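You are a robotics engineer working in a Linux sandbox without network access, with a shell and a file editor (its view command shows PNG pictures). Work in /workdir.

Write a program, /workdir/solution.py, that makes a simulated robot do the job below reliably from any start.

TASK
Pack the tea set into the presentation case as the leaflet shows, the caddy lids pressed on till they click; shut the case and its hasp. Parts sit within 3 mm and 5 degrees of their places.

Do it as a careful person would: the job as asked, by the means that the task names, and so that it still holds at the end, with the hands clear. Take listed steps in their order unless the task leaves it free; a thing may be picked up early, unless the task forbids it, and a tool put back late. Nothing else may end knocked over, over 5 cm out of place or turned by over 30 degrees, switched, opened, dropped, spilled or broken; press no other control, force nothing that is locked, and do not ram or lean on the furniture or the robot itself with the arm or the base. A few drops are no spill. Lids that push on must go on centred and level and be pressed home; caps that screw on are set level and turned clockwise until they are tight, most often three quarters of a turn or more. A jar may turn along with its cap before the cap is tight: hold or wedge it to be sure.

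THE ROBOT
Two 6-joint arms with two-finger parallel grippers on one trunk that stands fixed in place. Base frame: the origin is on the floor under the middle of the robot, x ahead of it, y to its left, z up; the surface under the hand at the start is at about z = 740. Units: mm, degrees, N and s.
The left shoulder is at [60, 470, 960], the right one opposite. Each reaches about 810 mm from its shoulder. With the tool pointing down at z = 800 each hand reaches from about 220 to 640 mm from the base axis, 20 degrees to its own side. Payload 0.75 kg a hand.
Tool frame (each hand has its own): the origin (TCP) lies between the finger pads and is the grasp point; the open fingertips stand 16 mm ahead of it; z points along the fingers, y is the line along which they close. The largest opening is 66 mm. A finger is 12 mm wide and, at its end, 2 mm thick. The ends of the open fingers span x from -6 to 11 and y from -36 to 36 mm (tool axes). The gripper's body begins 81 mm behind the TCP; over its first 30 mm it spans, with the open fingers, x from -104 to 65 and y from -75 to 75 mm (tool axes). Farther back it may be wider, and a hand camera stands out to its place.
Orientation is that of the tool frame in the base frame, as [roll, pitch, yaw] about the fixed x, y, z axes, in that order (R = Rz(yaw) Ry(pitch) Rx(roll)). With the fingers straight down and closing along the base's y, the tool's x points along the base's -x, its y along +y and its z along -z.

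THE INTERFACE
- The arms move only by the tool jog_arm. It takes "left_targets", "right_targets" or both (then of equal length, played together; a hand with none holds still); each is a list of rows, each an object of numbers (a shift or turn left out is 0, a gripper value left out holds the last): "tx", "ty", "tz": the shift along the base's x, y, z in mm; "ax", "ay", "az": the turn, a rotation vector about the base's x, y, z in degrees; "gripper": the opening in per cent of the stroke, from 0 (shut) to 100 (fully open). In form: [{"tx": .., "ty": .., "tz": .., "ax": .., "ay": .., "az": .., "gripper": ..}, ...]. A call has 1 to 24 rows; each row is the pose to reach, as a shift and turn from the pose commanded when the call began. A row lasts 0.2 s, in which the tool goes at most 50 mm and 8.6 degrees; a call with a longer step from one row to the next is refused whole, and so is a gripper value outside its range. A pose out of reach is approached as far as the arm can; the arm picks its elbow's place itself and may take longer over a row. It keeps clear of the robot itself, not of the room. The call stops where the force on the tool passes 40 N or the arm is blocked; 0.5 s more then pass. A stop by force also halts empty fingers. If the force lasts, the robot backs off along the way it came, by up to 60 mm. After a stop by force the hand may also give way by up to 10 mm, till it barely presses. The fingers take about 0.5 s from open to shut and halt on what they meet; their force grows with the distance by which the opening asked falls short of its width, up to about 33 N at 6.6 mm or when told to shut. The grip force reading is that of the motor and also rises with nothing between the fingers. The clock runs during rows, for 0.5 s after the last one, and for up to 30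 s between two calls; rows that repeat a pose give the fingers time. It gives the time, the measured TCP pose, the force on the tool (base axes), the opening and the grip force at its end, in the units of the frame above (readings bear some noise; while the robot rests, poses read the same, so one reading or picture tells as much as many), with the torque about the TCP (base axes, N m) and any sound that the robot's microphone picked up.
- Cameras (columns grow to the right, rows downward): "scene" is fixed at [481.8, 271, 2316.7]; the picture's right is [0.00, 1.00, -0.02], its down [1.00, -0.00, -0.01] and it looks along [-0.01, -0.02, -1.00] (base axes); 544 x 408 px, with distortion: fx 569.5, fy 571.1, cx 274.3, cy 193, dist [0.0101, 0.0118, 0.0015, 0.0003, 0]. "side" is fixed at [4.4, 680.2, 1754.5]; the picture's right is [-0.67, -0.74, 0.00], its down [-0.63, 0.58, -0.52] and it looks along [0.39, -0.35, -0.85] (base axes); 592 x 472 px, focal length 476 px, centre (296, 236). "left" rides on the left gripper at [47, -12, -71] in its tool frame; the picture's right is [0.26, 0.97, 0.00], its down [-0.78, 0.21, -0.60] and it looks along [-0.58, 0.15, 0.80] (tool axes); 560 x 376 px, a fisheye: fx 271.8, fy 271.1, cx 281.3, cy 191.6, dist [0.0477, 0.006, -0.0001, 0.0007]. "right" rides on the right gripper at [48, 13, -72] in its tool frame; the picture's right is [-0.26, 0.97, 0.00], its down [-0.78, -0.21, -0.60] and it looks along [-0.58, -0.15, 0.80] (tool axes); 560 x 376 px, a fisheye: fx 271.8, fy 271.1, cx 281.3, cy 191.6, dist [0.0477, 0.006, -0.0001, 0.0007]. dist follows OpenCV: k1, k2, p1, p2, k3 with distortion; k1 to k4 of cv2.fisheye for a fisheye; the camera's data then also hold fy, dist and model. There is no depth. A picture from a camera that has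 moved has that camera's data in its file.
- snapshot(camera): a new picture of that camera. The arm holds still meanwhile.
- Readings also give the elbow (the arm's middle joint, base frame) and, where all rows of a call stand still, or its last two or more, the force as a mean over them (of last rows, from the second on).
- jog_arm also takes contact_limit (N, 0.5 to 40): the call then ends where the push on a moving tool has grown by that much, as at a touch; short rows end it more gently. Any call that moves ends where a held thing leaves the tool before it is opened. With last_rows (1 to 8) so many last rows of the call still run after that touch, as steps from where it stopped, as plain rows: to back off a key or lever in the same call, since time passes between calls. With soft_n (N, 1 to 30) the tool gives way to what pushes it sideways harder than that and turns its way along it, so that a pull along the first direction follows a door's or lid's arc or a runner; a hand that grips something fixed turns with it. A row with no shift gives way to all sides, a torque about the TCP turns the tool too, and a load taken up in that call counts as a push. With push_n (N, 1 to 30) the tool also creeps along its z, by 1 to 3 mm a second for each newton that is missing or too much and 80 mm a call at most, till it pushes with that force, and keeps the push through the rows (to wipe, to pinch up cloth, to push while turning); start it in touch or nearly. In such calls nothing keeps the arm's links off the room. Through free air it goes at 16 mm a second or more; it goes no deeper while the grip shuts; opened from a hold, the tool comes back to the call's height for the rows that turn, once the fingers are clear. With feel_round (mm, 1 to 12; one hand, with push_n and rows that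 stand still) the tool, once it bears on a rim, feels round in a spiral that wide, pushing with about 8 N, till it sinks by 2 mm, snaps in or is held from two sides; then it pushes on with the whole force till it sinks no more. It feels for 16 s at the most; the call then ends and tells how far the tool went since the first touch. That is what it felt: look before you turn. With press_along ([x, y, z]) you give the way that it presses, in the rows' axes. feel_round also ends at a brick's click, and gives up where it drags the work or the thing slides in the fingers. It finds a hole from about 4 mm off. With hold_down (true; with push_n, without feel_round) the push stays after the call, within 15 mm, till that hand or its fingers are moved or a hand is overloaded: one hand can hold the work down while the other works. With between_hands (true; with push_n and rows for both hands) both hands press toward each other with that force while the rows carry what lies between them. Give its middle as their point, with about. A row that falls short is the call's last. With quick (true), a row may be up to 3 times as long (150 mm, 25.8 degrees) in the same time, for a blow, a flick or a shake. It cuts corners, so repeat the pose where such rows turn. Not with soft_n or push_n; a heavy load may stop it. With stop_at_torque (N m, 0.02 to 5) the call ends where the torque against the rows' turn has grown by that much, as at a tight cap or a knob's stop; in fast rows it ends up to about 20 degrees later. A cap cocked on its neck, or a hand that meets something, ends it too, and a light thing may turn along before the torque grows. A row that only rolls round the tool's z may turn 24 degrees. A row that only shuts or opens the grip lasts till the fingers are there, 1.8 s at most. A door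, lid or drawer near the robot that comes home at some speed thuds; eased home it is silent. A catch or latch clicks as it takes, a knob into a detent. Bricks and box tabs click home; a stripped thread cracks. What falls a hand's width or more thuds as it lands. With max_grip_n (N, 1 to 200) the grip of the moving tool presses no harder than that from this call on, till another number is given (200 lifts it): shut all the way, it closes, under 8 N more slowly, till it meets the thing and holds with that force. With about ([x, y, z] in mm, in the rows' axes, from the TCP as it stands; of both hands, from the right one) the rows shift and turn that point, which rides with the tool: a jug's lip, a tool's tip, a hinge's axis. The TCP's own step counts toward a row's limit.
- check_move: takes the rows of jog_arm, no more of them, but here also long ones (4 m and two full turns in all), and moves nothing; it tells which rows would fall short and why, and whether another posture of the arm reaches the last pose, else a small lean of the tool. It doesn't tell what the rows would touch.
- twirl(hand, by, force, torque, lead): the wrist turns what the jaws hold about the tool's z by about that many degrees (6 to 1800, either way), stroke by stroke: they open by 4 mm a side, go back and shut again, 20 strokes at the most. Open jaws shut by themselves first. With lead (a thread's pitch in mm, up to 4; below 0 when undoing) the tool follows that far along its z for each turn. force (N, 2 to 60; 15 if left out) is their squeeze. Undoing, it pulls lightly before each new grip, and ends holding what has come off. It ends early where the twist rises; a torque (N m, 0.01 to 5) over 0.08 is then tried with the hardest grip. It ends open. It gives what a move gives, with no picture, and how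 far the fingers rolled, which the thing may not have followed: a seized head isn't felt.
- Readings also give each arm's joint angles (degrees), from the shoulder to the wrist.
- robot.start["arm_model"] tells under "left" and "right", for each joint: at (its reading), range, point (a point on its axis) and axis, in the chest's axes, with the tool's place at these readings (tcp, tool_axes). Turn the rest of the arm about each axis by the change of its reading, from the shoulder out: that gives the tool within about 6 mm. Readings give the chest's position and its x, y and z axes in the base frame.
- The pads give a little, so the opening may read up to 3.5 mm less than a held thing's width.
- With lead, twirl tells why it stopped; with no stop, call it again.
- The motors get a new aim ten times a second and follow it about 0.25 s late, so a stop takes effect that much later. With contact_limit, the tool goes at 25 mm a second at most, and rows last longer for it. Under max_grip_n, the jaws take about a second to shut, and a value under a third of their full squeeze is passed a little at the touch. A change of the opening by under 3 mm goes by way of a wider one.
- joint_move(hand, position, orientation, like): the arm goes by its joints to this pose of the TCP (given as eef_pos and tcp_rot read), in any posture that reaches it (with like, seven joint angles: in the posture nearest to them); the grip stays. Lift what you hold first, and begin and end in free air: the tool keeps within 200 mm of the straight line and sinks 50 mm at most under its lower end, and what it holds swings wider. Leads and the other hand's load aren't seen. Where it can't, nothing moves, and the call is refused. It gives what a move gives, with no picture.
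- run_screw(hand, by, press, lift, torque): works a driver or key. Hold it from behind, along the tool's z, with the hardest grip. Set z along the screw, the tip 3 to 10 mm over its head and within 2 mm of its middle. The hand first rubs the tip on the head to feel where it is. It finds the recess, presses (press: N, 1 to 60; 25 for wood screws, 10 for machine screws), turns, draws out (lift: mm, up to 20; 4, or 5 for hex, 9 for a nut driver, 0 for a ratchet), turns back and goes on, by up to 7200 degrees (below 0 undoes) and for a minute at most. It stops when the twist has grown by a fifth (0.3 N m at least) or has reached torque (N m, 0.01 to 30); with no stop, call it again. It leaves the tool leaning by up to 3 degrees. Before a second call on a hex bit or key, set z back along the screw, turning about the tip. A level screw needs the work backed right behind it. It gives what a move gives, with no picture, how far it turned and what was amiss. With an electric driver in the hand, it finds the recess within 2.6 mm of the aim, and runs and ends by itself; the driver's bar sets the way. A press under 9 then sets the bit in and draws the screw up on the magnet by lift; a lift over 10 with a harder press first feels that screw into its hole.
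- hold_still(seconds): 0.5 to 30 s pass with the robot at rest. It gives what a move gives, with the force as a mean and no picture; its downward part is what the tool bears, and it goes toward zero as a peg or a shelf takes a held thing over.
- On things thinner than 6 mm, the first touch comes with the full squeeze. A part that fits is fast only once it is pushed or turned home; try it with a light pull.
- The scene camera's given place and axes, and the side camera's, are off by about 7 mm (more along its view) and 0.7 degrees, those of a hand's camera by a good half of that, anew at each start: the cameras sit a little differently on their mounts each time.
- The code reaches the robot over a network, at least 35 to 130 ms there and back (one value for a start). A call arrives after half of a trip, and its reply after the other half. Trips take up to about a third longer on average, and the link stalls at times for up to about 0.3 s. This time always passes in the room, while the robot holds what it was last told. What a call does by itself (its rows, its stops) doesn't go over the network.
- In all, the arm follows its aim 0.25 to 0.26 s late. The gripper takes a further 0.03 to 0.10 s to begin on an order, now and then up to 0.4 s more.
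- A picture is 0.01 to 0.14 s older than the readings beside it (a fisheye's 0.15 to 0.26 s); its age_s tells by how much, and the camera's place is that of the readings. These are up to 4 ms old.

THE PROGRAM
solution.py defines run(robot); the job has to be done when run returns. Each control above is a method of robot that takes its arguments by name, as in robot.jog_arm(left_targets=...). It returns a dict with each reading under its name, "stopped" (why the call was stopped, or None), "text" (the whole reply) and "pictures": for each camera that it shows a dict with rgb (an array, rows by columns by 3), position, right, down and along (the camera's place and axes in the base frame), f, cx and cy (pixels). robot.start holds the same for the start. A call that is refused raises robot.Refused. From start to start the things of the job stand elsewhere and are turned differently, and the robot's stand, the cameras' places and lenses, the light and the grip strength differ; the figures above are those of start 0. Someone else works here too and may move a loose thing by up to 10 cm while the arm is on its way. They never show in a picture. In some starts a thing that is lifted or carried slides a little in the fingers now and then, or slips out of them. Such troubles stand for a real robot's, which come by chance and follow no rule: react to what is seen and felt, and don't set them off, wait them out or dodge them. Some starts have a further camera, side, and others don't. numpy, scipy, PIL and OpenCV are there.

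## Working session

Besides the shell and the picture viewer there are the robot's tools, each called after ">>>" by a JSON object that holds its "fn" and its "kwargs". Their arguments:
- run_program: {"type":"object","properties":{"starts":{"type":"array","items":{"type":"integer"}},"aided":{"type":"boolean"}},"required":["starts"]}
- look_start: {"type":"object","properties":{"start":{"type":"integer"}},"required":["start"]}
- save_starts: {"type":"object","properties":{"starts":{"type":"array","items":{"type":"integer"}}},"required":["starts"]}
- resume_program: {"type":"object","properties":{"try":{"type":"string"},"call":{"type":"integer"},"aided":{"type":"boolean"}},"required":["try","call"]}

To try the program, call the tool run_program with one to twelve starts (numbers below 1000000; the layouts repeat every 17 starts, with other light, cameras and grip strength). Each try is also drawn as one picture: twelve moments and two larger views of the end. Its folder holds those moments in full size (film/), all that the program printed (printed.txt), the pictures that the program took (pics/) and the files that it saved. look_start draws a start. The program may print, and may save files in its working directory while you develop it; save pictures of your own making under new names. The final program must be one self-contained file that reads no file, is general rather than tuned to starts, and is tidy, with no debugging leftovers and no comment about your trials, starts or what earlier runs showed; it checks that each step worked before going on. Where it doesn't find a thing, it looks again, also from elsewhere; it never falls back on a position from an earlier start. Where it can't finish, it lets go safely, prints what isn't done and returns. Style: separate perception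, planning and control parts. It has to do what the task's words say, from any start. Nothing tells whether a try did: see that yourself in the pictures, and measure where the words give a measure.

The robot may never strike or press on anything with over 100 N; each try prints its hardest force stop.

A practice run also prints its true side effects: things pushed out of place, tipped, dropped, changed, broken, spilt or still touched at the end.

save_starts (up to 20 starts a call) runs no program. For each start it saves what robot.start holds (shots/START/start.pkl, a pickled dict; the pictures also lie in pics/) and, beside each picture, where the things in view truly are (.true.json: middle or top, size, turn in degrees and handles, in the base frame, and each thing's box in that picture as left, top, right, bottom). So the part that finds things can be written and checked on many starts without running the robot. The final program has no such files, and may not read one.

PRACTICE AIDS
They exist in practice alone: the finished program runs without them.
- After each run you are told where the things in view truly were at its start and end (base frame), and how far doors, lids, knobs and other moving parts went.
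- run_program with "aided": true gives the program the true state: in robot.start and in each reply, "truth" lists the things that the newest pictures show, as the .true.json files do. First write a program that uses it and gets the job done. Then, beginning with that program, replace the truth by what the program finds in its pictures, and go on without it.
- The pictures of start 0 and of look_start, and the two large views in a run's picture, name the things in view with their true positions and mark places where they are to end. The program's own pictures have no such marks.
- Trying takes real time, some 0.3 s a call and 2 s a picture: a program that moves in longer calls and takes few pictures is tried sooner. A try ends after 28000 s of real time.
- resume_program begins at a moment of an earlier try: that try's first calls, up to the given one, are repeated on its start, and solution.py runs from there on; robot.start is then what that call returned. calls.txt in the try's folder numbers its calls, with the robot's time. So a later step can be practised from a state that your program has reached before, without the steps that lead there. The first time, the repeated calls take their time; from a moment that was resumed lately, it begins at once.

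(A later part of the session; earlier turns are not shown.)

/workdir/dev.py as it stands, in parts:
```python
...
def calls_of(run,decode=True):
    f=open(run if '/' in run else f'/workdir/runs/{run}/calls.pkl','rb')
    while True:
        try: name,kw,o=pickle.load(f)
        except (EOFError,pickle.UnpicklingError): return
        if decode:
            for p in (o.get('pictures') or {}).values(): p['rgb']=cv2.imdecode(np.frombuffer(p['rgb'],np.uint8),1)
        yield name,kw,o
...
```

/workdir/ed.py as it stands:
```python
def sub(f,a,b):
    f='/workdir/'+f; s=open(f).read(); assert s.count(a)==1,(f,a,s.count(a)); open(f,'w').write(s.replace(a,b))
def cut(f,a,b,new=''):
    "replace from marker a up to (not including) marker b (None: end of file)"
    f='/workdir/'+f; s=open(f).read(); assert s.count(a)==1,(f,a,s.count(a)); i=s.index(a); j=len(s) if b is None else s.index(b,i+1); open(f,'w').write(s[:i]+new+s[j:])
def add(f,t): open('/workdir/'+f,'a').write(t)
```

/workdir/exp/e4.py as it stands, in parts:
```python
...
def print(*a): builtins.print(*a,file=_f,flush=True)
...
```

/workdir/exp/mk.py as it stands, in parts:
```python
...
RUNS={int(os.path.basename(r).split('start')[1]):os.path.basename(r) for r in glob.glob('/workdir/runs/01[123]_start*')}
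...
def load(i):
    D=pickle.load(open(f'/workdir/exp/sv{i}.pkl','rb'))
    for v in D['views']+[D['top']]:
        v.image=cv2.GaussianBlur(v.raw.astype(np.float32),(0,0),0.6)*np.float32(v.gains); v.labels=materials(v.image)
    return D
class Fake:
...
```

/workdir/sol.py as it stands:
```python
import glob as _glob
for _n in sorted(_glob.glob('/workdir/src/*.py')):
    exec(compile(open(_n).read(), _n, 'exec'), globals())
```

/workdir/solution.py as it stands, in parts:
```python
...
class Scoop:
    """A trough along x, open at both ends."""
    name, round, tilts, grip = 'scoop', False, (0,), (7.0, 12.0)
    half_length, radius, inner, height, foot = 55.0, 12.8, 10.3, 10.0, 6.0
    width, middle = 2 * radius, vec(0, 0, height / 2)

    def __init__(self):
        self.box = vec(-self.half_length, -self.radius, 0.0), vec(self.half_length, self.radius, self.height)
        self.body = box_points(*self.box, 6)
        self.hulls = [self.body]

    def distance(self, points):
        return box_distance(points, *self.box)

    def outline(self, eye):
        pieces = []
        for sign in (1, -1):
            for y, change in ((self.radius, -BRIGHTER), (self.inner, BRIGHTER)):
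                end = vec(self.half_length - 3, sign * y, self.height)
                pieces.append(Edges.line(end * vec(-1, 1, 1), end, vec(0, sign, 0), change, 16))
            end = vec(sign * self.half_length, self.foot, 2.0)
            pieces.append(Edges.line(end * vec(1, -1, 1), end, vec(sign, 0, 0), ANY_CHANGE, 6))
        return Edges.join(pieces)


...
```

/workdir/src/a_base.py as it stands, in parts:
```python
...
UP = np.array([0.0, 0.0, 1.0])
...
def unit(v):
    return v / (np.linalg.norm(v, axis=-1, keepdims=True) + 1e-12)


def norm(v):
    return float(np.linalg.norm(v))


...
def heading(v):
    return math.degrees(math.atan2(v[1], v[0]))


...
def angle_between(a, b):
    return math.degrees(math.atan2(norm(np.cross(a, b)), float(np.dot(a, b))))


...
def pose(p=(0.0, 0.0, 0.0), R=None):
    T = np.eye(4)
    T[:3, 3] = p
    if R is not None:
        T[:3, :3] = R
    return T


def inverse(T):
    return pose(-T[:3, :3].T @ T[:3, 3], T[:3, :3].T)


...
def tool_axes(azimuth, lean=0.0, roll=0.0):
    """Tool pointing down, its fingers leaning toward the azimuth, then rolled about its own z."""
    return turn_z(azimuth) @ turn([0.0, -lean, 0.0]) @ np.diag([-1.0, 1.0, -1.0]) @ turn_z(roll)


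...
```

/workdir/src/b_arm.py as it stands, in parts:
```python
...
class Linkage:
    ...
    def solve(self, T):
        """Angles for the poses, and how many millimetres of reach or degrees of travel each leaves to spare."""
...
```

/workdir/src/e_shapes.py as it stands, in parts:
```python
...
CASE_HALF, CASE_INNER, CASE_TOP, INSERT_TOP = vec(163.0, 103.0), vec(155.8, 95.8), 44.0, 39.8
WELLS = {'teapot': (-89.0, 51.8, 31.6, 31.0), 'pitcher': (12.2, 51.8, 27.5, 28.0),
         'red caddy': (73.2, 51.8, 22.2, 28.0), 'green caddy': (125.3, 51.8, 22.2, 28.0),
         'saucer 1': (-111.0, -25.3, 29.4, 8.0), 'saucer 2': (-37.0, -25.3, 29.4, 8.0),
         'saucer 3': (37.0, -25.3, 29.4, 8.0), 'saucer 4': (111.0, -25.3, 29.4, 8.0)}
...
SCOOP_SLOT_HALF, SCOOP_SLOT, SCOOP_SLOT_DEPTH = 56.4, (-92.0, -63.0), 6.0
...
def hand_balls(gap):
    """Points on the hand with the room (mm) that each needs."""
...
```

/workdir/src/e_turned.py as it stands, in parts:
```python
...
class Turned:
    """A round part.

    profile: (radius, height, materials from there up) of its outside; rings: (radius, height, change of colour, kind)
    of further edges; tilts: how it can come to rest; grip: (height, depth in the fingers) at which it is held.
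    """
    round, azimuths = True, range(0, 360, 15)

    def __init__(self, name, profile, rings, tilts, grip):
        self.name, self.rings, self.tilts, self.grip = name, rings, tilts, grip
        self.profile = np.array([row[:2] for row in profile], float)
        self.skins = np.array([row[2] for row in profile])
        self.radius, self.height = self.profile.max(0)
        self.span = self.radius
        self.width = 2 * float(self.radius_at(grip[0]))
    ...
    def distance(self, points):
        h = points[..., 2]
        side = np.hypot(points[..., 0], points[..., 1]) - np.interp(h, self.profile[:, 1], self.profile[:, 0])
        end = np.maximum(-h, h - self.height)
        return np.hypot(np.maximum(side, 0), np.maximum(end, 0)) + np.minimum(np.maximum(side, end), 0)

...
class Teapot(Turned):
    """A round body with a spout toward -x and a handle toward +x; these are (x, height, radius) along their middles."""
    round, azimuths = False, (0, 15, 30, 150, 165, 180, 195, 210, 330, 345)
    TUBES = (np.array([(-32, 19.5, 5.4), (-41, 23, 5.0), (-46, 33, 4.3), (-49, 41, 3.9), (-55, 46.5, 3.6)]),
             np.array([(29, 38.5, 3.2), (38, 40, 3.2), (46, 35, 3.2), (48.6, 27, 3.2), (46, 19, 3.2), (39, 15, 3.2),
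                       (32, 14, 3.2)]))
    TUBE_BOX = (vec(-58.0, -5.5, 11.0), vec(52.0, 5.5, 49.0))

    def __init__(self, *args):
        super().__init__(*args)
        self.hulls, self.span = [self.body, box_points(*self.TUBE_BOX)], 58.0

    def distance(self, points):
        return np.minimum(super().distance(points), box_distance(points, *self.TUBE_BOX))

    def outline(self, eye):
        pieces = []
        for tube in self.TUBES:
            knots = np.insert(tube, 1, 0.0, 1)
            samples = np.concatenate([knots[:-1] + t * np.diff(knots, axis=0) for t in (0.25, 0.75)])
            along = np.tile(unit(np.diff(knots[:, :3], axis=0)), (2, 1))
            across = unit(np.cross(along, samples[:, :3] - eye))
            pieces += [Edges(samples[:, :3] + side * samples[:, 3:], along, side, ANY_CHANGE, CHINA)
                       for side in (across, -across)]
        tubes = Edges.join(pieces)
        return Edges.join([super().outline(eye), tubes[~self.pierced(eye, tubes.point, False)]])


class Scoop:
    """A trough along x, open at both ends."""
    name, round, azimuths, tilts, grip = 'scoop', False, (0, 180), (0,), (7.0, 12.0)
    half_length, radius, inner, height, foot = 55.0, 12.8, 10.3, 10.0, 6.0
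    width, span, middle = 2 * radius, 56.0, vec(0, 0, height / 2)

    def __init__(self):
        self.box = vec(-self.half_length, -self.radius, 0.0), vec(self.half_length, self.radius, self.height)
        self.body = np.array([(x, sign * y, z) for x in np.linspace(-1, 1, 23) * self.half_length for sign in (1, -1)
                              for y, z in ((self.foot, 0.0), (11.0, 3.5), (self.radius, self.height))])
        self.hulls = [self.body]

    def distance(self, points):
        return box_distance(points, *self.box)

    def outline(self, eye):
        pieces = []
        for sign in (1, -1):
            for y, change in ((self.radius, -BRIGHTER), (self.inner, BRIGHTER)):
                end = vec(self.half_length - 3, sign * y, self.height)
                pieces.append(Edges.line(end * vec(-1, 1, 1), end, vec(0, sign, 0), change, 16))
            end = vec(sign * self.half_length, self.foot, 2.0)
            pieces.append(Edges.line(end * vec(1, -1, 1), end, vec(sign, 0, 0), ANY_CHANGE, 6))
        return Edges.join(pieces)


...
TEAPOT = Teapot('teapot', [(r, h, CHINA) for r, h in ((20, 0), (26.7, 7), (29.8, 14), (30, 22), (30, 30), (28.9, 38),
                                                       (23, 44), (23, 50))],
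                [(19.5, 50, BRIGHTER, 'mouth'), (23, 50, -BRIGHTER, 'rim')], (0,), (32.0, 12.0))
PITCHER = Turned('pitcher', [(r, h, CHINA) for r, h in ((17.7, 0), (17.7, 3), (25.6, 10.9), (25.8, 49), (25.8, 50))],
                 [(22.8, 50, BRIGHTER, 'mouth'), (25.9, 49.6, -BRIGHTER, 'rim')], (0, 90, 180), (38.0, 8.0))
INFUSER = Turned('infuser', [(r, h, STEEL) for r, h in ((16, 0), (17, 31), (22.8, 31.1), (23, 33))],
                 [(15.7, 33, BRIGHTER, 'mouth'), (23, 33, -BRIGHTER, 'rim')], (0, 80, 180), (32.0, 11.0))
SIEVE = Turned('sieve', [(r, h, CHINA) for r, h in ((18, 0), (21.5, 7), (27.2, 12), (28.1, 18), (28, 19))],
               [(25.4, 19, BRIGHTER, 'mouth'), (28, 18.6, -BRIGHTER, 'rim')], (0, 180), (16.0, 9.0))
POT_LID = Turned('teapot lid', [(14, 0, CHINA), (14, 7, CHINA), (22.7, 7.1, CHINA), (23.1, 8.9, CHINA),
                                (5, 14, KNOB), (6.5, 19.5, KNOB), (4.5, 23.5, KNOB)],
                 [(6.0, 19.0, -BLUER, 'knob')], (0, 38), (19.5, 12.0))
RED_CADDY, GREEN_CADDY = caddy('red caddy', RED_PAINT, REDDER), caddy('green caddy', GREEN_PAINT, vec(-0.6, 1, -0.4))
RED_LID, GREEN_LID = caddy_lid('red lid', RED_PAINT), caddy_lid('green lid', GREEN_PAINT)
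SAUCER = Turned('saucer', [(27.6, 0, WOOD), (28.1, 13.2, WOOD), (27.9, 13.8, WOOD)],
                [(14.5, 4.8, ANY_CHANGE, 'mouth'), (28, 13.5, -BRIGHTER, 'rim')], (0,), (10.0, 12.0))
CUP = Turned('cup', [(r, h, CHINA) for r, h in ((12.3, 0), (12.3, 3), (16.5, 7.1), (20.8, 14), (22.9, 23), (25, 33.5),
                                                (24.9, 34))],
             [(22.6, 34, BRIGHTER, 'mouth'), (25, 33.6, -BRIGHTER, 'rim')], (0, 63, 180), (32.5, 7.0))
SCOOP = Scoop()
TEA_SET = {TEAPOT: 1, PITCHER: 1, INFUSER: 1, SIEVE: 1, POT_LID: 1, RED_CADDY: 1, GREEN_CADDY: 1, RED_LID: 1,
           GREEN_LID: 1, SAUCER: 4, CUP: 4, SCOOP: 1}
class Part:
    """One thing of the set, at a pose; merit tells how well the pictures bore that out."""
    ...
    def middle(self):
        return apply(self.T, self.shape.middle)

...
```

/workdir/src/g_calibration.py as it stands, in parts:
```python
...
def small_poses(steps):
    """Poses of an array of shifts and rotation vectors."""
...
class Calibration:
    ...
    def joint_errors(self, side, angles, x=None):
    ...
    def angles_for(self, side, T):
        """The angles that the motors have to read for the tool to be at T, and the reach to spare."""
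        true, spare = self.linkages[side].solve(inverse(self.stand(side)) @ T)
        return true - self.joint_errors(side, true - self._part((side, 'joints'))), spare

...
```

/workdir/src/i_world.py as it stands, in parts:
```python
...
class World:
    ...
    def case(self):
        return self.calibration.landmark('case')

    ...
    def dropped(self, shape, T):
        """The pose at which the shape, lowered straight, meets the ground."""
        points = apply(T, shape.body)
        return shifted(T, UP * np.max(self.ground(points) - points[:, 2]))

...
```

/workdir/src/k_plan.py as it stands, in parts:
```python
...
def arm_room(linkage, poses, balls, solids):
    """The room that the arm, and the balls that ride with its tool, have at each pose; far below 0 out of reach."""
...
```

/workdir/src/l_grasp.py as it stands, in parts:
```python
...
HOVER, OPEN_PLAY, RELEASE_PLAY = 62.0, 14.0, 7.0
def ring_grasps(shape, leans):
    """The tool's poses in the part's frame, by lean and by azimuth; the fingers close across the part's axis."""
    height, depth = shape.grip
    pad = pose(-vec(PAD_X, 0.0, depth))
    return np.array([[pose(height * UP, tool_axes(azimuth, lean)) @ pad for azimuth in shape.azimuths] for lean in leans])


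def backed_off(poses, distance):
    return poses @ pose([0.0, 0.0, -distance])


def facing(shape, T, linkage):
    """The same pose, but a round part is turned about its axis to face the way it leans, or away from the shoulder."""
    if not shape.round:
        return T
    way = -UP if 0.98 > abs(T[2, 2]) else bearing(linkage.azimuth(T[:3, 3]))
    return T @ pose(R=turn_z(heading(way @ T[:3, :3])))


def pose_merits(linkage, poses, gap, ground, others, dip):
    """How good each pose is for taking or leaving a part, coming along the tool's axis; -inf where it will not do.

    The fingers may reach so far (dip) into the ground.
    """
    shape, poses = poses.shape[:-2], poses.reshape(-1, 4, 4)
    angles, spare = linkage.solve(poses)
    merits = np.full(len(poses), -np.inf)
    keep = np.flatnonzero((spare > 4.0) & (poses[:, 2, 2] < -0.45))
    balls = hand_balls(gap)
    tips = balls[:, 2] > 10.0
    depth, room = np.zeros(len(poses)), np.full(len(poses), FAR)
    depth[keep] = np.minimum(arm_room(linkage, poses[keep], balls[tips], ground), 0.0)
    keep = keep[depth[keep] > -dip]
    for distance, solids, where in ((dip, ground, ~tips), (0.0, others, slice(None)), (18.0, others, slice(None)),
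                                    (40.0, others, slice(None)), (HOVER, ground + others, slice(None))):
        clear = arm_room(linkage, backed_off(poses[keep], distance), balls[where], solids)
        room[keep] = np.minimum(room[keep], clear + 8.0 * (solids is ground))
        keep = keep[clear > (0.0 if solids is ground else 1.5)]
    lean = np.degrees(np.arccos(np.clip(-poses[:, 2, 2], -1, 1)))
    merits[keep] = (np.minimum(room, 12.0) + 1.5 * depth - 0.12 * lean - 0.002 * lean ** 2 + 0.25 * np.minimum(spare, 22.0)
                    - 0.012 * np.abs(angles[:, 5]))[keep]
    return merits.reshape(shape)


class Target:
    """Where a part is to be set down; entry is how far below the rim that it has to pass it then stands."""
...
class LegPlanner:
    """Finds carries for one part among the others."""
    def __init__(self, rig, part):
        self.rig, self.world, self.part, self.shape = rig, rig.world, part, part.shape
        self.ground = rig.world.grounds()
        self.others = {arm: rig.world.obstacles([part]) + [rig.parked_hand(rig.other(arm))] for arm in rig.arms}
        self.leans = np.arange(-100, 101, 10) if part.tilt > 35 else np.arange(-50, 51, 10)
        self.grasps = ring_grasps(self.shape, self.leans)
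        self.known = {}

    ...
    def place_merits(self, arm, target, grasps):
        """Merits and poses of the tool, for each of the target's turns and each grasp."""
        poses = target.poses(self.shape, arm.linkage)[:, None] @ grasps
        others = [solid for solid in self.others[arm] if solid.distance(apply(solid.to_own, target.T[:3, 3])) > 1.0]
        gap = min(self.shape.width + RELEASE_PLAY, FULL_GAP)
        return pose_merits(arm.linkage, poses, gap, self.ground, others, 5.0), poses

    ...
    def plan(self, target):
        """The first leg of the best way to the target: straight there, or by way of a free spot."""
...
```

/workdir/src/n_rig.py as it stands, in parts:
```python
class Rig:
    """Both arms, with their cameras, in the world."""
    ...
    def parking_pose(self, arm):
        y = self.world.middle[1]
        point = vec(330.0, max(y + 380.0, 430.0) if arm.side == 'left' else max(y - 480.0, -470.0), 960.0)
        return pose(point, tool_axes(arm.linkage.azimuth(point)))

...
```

View /workdir/start0/pics/000_side.png

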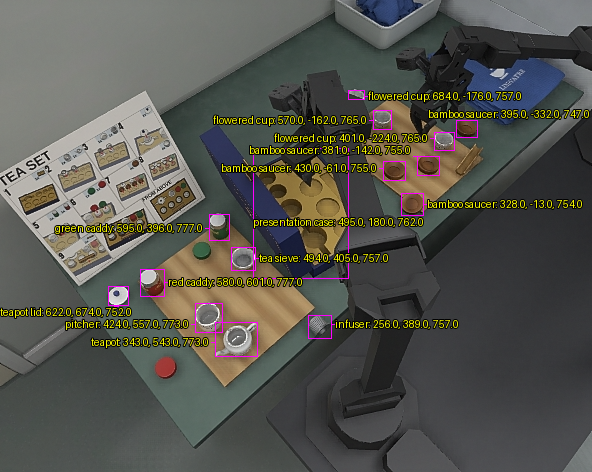

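```bash
cd /workdir; cat >> exp/mk.py <<'EOF'
def rig_of(i):
    D=load(i); rig=Rig(Fake(next(calls_of(RUNS[i]))[2])); W=D['world']; rig.world=W; rig.calibration=W.calibration; rig.eyes.world=W; rig.eyes.calibration=W.calibration
    for a in rig.arms: a.calibration=W.calibration; a.angles=a.linkage.solve(rig.parking_pose(a))[0]
    S={s.name:s for s in TEA_SET}; W.parts=[Part(S[n],T,1.0) for n,T in pickle.load(open(f'/workdir/exp/parts{i}.pkl','rb'))]
    return rig,D
EOF
cat > src/l_places.py <<'EOF'

# ======================================================================
# Planning: the places of the parts, in the leaflet's order
# ======================================================================

class Place:
    """Where a part belongs: over a well, its foot at a height, having passed a rim at another (case's frame)."""

    def __init__(self, name, shape, well, foot, rim, base=None):
        self.name, self.shape, self.base = name, shape, base
        self.T = pose([*WELLS[well][:2], foot] if well else [0.0, np.mean(SCOOP_SLOT), foot])
        self.entry = rim - foot


def in_well(name, shape):
    return Place(name, shape, name, INSERT_TOP - WELLS[name][3], INSERT_TOP)


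def on_top(name, shape, base, entry):
    rim = base.T[2, 3] + base.shape.height
    return Place(name, shape, base.name, rim - entry, rim, base)


def leaflet_places():
    teapot, pitcher = in_well('teapot', TEAPOT), in_well('pitcher', PITCHER)
    infuser = on_top('infuser', INFUSER, teapot, 31.0)
    pot_lid = Place('teapot lid', POT_LID, 'teapot', infuser.T[2, 3] + INFUSER.height - 7.0,
                    infuser.T[2, 3] + INFUSER.height, infuser)
    caddies = [in_well('red caddy', RED_CADDY), in_well('green caddy', GREEN_CADDY)]
    saucers = [in_well('saucer %d' % number, SAUCER) for number in (1, 2, 3, 4)]
    return ([teapot, pitcher, infuser, on_top('sieve', SIEVE, pitcher, 8.0), pot_lid] + caddies
            + [on_top(shape.name, shape, caddy, 12.5) for shape, caddy in zip((RED_LID, GREEN_LID), caddies)] + saucers
            + [on_top('cup' + saucer.name[-2:], CUP, saucer, 9.0) for saucer in saucers]
            + [Place('scoop', SCOOP, None, INSERT_TOP - SCOOP_SLOT_DEPTH, INSERT_TOP)])


PLACES = leaflet_places()
EOF
cat > exp/lp.py <<'EOF'
from mk import *
for i in map(int,sys.argv[1:]):
    rig,D=rig_of(i); W=rig.world; print('layout',i,W.case[:3,3],round(heading(W.case[:3,0])),W.middle); done=[]
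    for place in PLACES:
        c=[p for p in W.parts if p.shape is place.shape and p not in done]
        if not c: print('  none',place.name); continue
        target=Target(W.case@place.T,place.entry,True); part=min(c,key=lambda p:norm(p.middle-target.T[:3,3])); s='  %-11s %s t%3.0f:'%(place.name,np.round(part.middle[:2]),part.tilt)
        for k in range(4):
            t0=time.process_time()
            try: P=LegPlanner(rig,part); leg=P.plan(target)
            except Trouble as e: s+=str(e); break
            m,poses=P.place_merits(leg.arm,leg.target,leg.grasp[None]); b=poses[m.argmax(),0]; a=part.T@leg.grasp
            s+=' | %s m%.0f lean %.0f>%.0f %s %.1fs'%(leg.arm.side[0],leg.merit,angle_between(a[:3,2],-UP),angle_between(b[:3,2],-UP),'' if leg.target.final else 'relay %s t%.0f'%(np.round(leg.target.T[:2,3]),angle_between(leg.target.T[:3,2],UP)),time.process_time()-t0)
            part.T=b@inverse(leg.grasp)
            if 5<part.tilt<30: part.T=W.dropped(part.shape,pose(part.T[:3,3]))
            if leg.target.final: break
        else: s+=' FAIL'
        part.T=target.T; done.append(part); print(s)
EOF
./py exp/lp.py 3 9
```

```text
layout 3 [529.43  21.4  740.  ] -90 [504.  10. 740.]
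  teapot      [358. 286.] t  0: | l m19 lean 10>10  0.1s
  pitcher     [409. 385.] t  0: | l m13 lean 30>30  0.1s
  infuser     [603. 258.] t  0: | l m27 lean 20>20  0.1s
  sieve       [602. 536.] t  0: | l m17 lean 30>30  0.1s
  teapot lid  [510. 324.] t  0: | l m26 lean 10>10  0.2s
  red caddy   [590. 396.] t  0: | l m35 lean 0>0 relay [328. 114.] t0 1.1s | r m19 lean 30>30  0.1s
  green caddy [321. 394.] t  0: | l m35 lean 0>0 relay [328.  -6.] t0 0.2s | r m25 lean 20>20  0.1s
  red lid     [417. 450.] t  0: | l m35 lean 0>0 relay [384.  54.] t0 1.1s | r m17 lean 30>30  0.1s
  green lid   [671. 352.] t  0: | l m28 lean 10>10 relay [328.  -6.] t0 0.2s | r m27 lean 20>20  0.1s
  saucer 1    [ 533. -199.] t  0: | r m35 lean 0>0 relay [328.  -6.] t0 0.4s | l m32 lean 0>0  0.3s
  saucer 2    [ 518. -291.] t  0: | r m11 lean 30>30  0.1s
  saucer 3    [ 385. -335.] t  0: | r m21 lean 10>10  0.2s
  saucer 4    [ 645. -409.] t  0: | r m27 lean 10>10  0.2s
  cup 1       [ 353. -108.] t  0: | l m25 lean 20>20  0.2s
  cup 2       [ 318. -240.] t 64: | r m18 lean 4>60  0.1s
  cup 3       [ 772. -259.] t  0:no way is found to take the cup
  cup 4       [ 542. -456.] t 61: | r m22 lean 21>40  0.2s
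  scoop       [ 457. -452.] t  0: | r m34 lean 0>0 relay [ 480. -498.] t0 7.3s | r m35 lean 0>0 relay [ 480. -498.] t0 4.4s | r m35 lean 0>0 relay [ 480. -498.] t0 4.3s | r m35 lean 0>0 relay [ 480. -498.] t0 4.6s FAIL
layout 9 [468.82 -27.09 740.  ] -90 [472. -30. 740.]
  teapot      [561. 481.] t  0: | l m22 lean 10>10  0.1s
  pitcher     [352. 426.] t  0: | l m17 lean 30>30  0.1s
  infuser     [437. 203.] t  0: | l m29 lean 10>10  0.2s
  sieve       [437. 331.] t  0: | l m18 lean 30>30  0.2s
  teapot lid  [269. 173.] t 25: | l m23 lean 15>30  0.2s
  red caddy   [544. 284.] t  0: | l m35 lean 0>0 relay [296.   2.] t0 0.3s | r m31 lean 0>0  0.2s
  green caddy [589. 377.] t  0: | l m35 lean 0>0 relay [296.   2.] t0 0.4s | r m34 lean 0>0  0.2s
  red lid     [568. 206.] t  0: | l m32 lean 0>0 relay [296.   2.] t0 0.4s | r m29 lean 0>0  0.2s
  green lid   [345. 294.] t  0: | l m35 lean 0>0 relay [296.   2.] t0 0.4s | r m30 lean 10>10  0.2s
  saucer 1    [293.  94.] t  0: | l m32 lean 0>0  0.2s
  saucer 2    [ 330. -275.] t  0: | r m25 lean 10>10  0.2s
  saucer 3    [ 379. -377.] t  0: | r m31 lean 0>0  0.3s
  saucer 4    [ 279. -348.] t 15: | r m24 lean 5>20  0.1s
  cup 1       [ 299. -139.] t  0: | l m21 lean 20>20  0.2s
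  cup 2       [ 536. -319.] t  0: | r m30 lean 10>10  0.2s
  cup 3       [ 388. -499.] t 61: | r m22 lean 21>40  0.2s
  cup 4       [ 489. -525.] t  0: | r m35 lean 0>0  0.3s
  scoop       [ 530. -456.] t  0: | r m35 lean 0>0 relay [ 480. -418.] t0 3.3s | r m35 lean 0>0 relay [ 480. -418.] t0 5.1s | r m35 lean 0>0 relay [ 480. -418.] t0 3.6s | r m35 lean 0>0 relay [ 480. -418.] t0 3.1s FAIL
```

```bash
cd /workdir; cat > exp/t.py <<'EOF'
from mk import *
rig,D=rig_of(3); W=rig.world; L=rig.arms[1].linkage; print(L.upper,L.fore,L.hand,L.limits.T,W.leaflet)
part=[p for p in W.parts if p.T[0,3]>760][0]; print(part.T[:3,3],[t for t in D['truth'] if t['centre'][0]>740])
P=LegPlanner(rig,part); poses=facing(part.shape,part.T,L)@P.grasps
print(L.solve(poses[:,0])[1]); print(L.solve(backed_off(poses[:,0],HOVER))[1])
for s in P.others[rig.arms[1]]+P.ground:
    r=arm_room(L,poses[-3:,0],hand_balls(64),[s])
    if (r<20).any(): print(s.low,s.high,r)
for i in range(17):
    D=pickle.load(open(f'exp/sv{i}.pkl','rb')); print(i,sorted([(round(min(norm((np.array(t['centre'])-a.linkage.shoulder)[:2]) for a in rig.arms)),t['name'][-6:],t['tilt'],t['centre'][:2]) for t in D['truth'] if 'case' not in t['name']])[-2:])
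EOF
./py exp/t.py
```

```text
305.8232169080693 299.97601570792284 199.72228218203398 [[-175. -104.    2. -175. -105. -175.]
 [ 175.   70.  178.  175.  126.  175.]] [[ 848.  144.  740.]
 [ 760.  244.  740.]
 [ 776.  524.  740.]
 [1036.  564.  740.]
 [1036.  116.  740.]]
[ 772.45 -258.69  740.  ] [{'name': 'flowered cup', 'centre': [765.0, -260.0, 757.0], 'size': [50.0, 50.0, 34.0], 'yaw': 16.0, 'tilt': 0, 'foot_top_z': [740.0, 774.0]}]
[-299.41 -273.05 -243.34 -210.87 -176.33 -140.57 -104.58  -69.49  -36.6   -16.97   -0.72]
[-345.26 -312.5  -275.37 -234.49 -190.64 -144.73  -97.92  -51.56   -7.35   17.99    5.3 ]
[-300. -700.    0.] [200. 700. 885.] [-1000. -1000. -1000.]
[  199. -1500.  1240.] [1500. -680. 2000.] [-1000. -1000. -1000.]
[  304. -1500.     0.] [1500. -590.  775.] [-1000. -1000. -1000.]
[740.  96. 720.] [1056.  584. 1060.] [-1000. -1000. -1000.]
[ 634.21 -141.11  780.31] [ 715.8   185.26 1032.13] [-1000. -1000. -1000.]
[ 504.76 -226.68  747.99] [ 560.95 -171.11  761.79] [-1000. -1000. -1000.]
[574.14 508.39 740.  ] [630.13 564.38 759.  ] [-1000. -1000. -1000.]
[311.89 253.24 748.  ] [409.9  322.77 798.  ] [-1000. -1000. -1000.]
[ 617.2  -437.07  748.  ] [ 673.19 -381.09  761.8 ] [-1000. -1000. -1000.]
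[ 357.19 -362.95  748.  ] [ 413.18 -306.97  761.8 ] [-1000. -1000. -1000.]
[ 490.08 -319.27  748.  ] [ 546.06 -263.29  761.8 ] [-1000. -1000. -1000.]
[395.6  429.2  747.99] [438.27 471.8  762.  ] [-1000. -1000. -1000.]
[486.69 301.44 748.  ] [532.77 347.4  771.5 ] [-1000. -1000. -1000.]
[649.82 331.08 748.  ] [692.46 373.72 762.  ] [-1000. -1000. -1000.]
[ 515.9  -482.98  740.49] [ 565.47 -435.21  789.95] [-1000. -1000. -1000.]
[579.79 234.69 748.  ] [625.4  280.64 781.  ] [-1000. -1000. -1000.]
[383.28 359.94 748.01] [434.88 410.76 798.01] [-1000. -1000. -1000.]
[ 291.21 -264.33  739.09] [ 338.24 -214.57  788.72] [-1000. -1000. -1000.]
[ 328.22 -133.37  740.  ] [377.97 -83.5  774.  ] [-1000. -1000. -1000.]
[299.7  373.11 740.  ] [341.54 414.95 798.  ] [-1000. -1000. -1000.]
[569.38 375.41 748.  ] [611.38 416.9  806.  ] [-1000. -1000. -1000.]
[ 439.46 -507.91  740.  ] [ 474.54 -396.09  750.  ] [-1000. -1000. -1000.]
[253.98 332.55 940.  ] [ 465.37  518.66 1200.  ] [-1000. -1000. -1000.]
[  279. -1500.     0.] [1500. 1500.  740.] [-1000. -1000. -1000.]
[ 425.67 -142.07  740.  ] [633.18 184.88 784.  ] [-1000. -1000. -1000.]
[346.33 213.82 740.  ] [677.47 475.28 748.  ] [-1000. -1000. -1000.]
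[ 349.   -432.75  740.  ] [ 679.86 -171.66  748.  ] [-1000. -1000. -1000.]
0 [(690, 'ed cup', 0, [684.0, -176.0]), (729, 'ed cup', 0, [619.0, 2.0])]
1 [(585, 'ed cup', 0, [615.0, -284.0]), (711, 'ed cup', 0, [711.0, -183.0])]
2 [(550, ' caddy', 0, [584.0, 303.0]), (703, 'ed cup', 0, [714.0, -213.0])]
3 [(581, 'saucer', 0, [638.0, -409.0]), (736, 'ed cup', 0, [765.0, -260.0])]
4 [(639, 'ot lid', 0, [659.0, 247.0]), (641, 'ed cup', 62, [699.0, -421.0])]
5 [(656, 'ed cup', 64, [660.0, -206.0]), (690, 'ed cup', 0, [640.0, -97.0])]
6 [(650, 'ed cup', 0, [603.0, -112.0]), (715, 'ed cup', 0, [722.0, -200.0])]
7 [(530, ' sieve', 0, [587.0, 526.0]), (673, 'saucer', 0, [716.0, -321.0])]
8 [(575, ' sieve', 0, [600.0, 273.0]), (700, 'ed cup', 0, [725.0, -252.0])]
9 [(526, ' caddy', 0, [550.0, 279.0]), (544, ' caddy', 0, [595.0, 372.0])]
10 [(566, 'ed cup', 0, [601.0, -305.0]), (655, 'ed cup', 64, [652.0, -189.0])]
11 [(555, ' caddy', 0, [613.0, 419.0]), (661, 'ed cup', 0, [685.0, -256.0])]
12 [(601, 'ed cup', 0, [650.0, -358.0]), (652, 'saucer', 0, [668.0, -234.0])]
13 [(719, 'saucer', 0, [732.0, -213.0]), (737, 'ed cup', 0, [700.0, -104.0])]
14 [(604, 'ed cup', 64, [651.0, -343.0]), (657, 'ed cup', 0, [683.0, -260.0])]
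15 [(684, 'saucer', 0, [671.0, -163.0]), (731, 'ed cup', 0, [660.0, -52.0])]
16 [(721, ' caddy', 0, [621.0, 17.0]), (723, 'ed cup', 0, [781.0, -419.0])]
```

```bash
cd /workdir; cat > exp/t.py <<'EOF'
from mk import *
for i in range(17):
    rig,D=rig_of(i); W=rig.world; C=rig.calibration
    part=max(W.parts,key=lambda p:min(a.linkage.distance(p.T[:3,3]) for a in rig.arms)); arm=min(rig.arms,key=lambda a:a.linkage.distance(part.T[:3,3])); L=arm.linkage
    if L.distance(part.T[:3,3])<690: continue
    poses=facing(part.shape,part.T,L)@ring_grasps(part.shape,[35,40,45,50,55,60,65])[:,0]
    a,sp=C.angles_for(arm.side,poses)
    print(i,part.shape.name,part.T[:3,3],round(L.distance(part.T[:3,3])),'err',C.joint_errors(arm.side,a[3]),'\n   sh',a[:,1],'el',a[:,2],'wr',a[:,4])
EOF
./py exp/t.py
```

```text
0 cup [626.11  -3.62 740.  ] 733 err [-0.86  0.35 -1.12  0.01  0.8  -0.64] 
   sh [79.93 75.95 69.48 66.74 65.4  64.98 65.29] el [12.34 22.5  38.04 46.35 52.13 56.29 59.18] wr [52.71 41.52 27.45 16.88  7.44 -0.25  7.97]
1 cup [ 712.52 -183.45  740.  ] 713 err [ 0.4   0.34 -0.37 -1.16 -0.71  4.86] 
   sh [70.87 65.9  63.22 61.73 61.08 61.12 61.75] el [30.5  42.74 50.72 56.63 61.14 64.52 66.9 ] wr [44.39 32.12 21.83 12.42  3.57  6.04 14.06]
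2 cup [ 727.32 -210.65  740.  ] 716 err [-1.44  0.36 -1.24  4.55 -1.81  1.43] 
   sh [72.34 66.6  63.69 62.07 61.34 61.31 61.9 ] el [27.81 41.62 50.04 56.19 60.84 64.32 66.79] wr [47.54 34.47 23.96 14.43  5.51  6.57 14.62]
3 cup [ 772.45 -258.69  740.  ] 743 err [ 0.17 -0.02 -0.18  0.27 -1.29 -0.41] 
   sh [80.37 81.41 75.12 70.67 68.71 67.96 68.06] el [11.41 11.41 26.54 38.28 45.26 50.04 53.3 ] wr [54.67 48.63 34.8  22.52 12.51  3.48  7.28]
5 infuser [741.97 255.78 757.62] 715 err [ 0.62 -0.23 -0.08 -1.3   0.22 -1.6 ] 
   sh [81.55 80.81 80.14 79.53 79.   78.56 78.2 ] el [11.32 11.32 11.32 11.32 11.32 11.32 11.32] wr [128.08 123.95 119.74 115.46 111.11 106.68 102.16]
6 cup [ 720.79 -194.97  740.01] 716 err [-0.68  0.12 -0.37  2.78  0.91  0.39] 
   sh [72.43 66.82 63.96 62.36 61.65 61.64 62.24] el [27.5  41.04 49.38 55.49 60.11 63.57 66.01] wr [44.39 31.46 20.98 11.48  2.57  3.99 12.04]
8 cup [ 728.21 -246.86  740.01] 704 err [-0.05  0.15 -0.16  1.03 -0.56  3.36] 
   sh [66.71 63.1  60.95 59.75 59.3  59.48 60.22] el [38.83 48.4  55.36 60.72 64.88 68.04 70.28] wr [40.02 29.07 19.26 10.09  1.38  8.13 16.12]
13 cup [ 694.93 -104.58  740.  ] 733 err [-2.09  0.33 -0.36  5.04  2.58 -1.97] 
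   sh [80.11 76.06 69.66 66.94 65.61 65.21 65.54] el [11.59 21.93 37.33 45.61 51.36 55.5  58.38] wr [50.76 39.48 25.48 14.92  5.5  -1.98  6.2 ]
15 cup [658.69 -57.5  748.  ] 727 err [ 0.63  0.61 -0.89 -3.4   2.07 -1.36] 
   sh [78.98 70.05 65.82 63.61 62.51 62.23 62.62] el [12.12 32.28 43.3  50.57 55.87 59.79 62.57] wr [52.11 35.87 24.09 14.04  4.83 -0.38  7.79]
16 green caddy [623.68   8.56 740.  ] 728 err [-1.37  0.48 -0.73  1.58 -1.73 -2.44] 
   sh [79.32 71.   66.55 64.27 63.15 62.86 63.26] el [11.96 30.9  42.38 49.78 55.16 59.11 61.89] wr [55.71 40.08 28.06 17.93  8.68  3.42 11.61]
```

```bash
cd /workdir; ./py - <<'EOF'
from ed import *
sub('src/e_turned.py',"round, azimuths = True, range(0, 360, 15)","round, holds = True, [(0.0, azimuth) for azimuth in range(0, 360, 15)]")
sub('src/e_turned.py',"round, azimuths = False, (0, 15, 30, 150, 165, 180, 195, 210, 330, 345)","round, holds = False, [(0.0, end + azimuth) for end in (0, 180) for azimuth in range(-30, 31, 15)]")
sub('src/e_turned.py',"""    name, round, azimuths, tilts, grip = 'scoop', False, (0, 180), (0,), (7.0, 12.0)
""","""    name, round, tilts, grip = 'scoop', False, (0,), (7.0, 12.0)
    holds = [(x, azimuth) for x in (0.0, -8.0, 8.0, -16.0, 16.0) for azimuth in (0, 180)]
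""")
sub('src/e_turned.py',"""    of further edges; tilts: how it can come to rest; grip: (height, depth in the fingers) at which it is held.
""","""    of further edges; tilts: how it can come to rest; grip: (height, depth in the fingers) at which it is held;
    holds: (shift along x, azimuth) of the ways to hold it.
""")
cut('src/l_grasp.py',"    return np.array([[pose(height * UP","def facing",'''    return np.array([[pose([x, 0.0, height], tool_axes(azimuth, lean)) @ pad for x, azimuth in shape.holds] for lean in leans])


def lean_of(poses):
    return np.degrees(np.arccos(np.clip(-poses[..., 2, 2], -1, 1)))


def backed_off(poses, distance):
    """The poses drawn back along their axes; those that lean much are righted on the way, to keep the wrist bent."""
    righting = np.maximum(lean_of(poses) - 42.0, 0.0)[..., None] * min(distance / HOVER, 1.0)
    turns = small_poses(np.concatenate([0 * poses[..., :3, 2], unit(np.cross(UP, poses[..., :3, 2])) * righting], -1))
    righted = turns @ poses
    righted[..., :3, 3] = poses[..., :3, 3] - distance * righted[..., :3, 2]
    return righted


''')
sub('src/l_grasp.py',"(spare > 4.0) &","(spare > 1.0) &")
sub('src/l_grasp.py',"lean = np.degrees(np.arccos(np.clip(-poses[:, 2, 2], -1, 1)))","lean = lean_of(poses)")
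sub('src/l_grasp.py',"    for distance, solids, where in ((dip","    for distance, solids, where in ((dip")
sub('src/l_grasp.py',"self.leans = np.arange(-100, 101, 10) if part.tilt > 35 else np.arange(-50, 51, 10)","self.leans = np.arange(-100, 101, 10) if part.tilt > 35 else np.r_[-55:-44:5, -40:41:10, 45:56:5]")
sub('src/l_grasp.py',"""        clear = arm_room(linkage, backed_off""","""        if not len(keep):
            break
        clear = arm_room(linkage, backed_off""")
EOF
./py - <<'EOF'
from sol import *
T=pose((0,0,0),tool_axes(30,55)); print(lean_of(backed_off(T,62)),backed_off(T,62)[:3,3])
EOF
./py exp/lp.py 3 9 | grep -E "cup|scoop|lay"
```

```text
42.000000000015866 [-35.92801442 -20.7430488   46.07497918]
layout 3 [529.43  21.4  740.  ] -90 [504.  10. 740.]
  red caddy   [590. 396.] t  0: | l m35 lean 0>0 relay [328.  -6.] t0 1.4s | r m20 lean 20>20  0.2s
  green caddy [321. 394.] t  0: | l m35 lean 0>0 relay [328.  -6.] t0 0.3s | r m25 lean 20>20  0.2s
  red lid     [417. 450.] t  0: | l m35 lean 0>0 relay [384.  54.] t0 1.2s | r m17 lean 30>30  0.1s
  green lid   [671. 352.] t  0: | l m28 lean 10>10 relay [328.  -6.] t0 0.2s | r m27 lean 20>20  0.1s
  saucer 1    [ 533. -199.] t  0: | r m35 lean 0>0 relay [328.  -6.] t0 0.5s | l m32 lean 0>0  0.3s
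  cup 1       [ 353. -108.] t  0: | l m25 lean 20>20  0.3s
  cup 2       [ 318. -240.] t 64: | r m18 lean 4>60  0.1s
  cup 3       [ 772. -259.] t  0: | r m-1 lean 55>55  1.5s
  cup 4       [ 542. -456.] t 61: | r m22 lean 21>40  0.2s
  scoop       [ 457. -452.] t  0: | r m24 lean 20>20 relay [352. 114.] t0 33.1s | l m15 lean 10>10  0.1s
layout 9 [468.82 -27.09 740.  ] -90 [472. -30. 740.]
  red caddy   [544. 284.] t  0: | l m35 lean 0>0 relay [296.   2.] t0 0.5s | r m31 lean 0>0  0.3s
  green caddy [589. 377.] t  0: | l m35 lean 0>0 relay [296.   2.] t0 0.4s | r m34 lean 0>0  0.3s
  red lid     [568. 206.] t  0: | l m32 lean 0>0 relay [296.   2.] t0 0.4s | r m29 lean 0>0  0.3s
  green lid   [345. 294.] t  0: | l m35 lean 0>0 relay [296.   2.] t0 0.4s | r m30 lean 10>10  0.2s
  cup 1       [ 299. -139.] t  0: | l m22 lean 20>20  0.3s
  cup 2       [ 536. -319.] t  0: | r m30 lean 10>10  0.3s
  cup 3       [ 388. -499.] t 61: | r m22 lean 21>40  0.2s
  cup 4       [ 489. -525.] t  0: | r m35 lean 0>0  0.3s
  scoop       [ 530. -456.] t  0: | r m17 lean 10>10  0.1s
```

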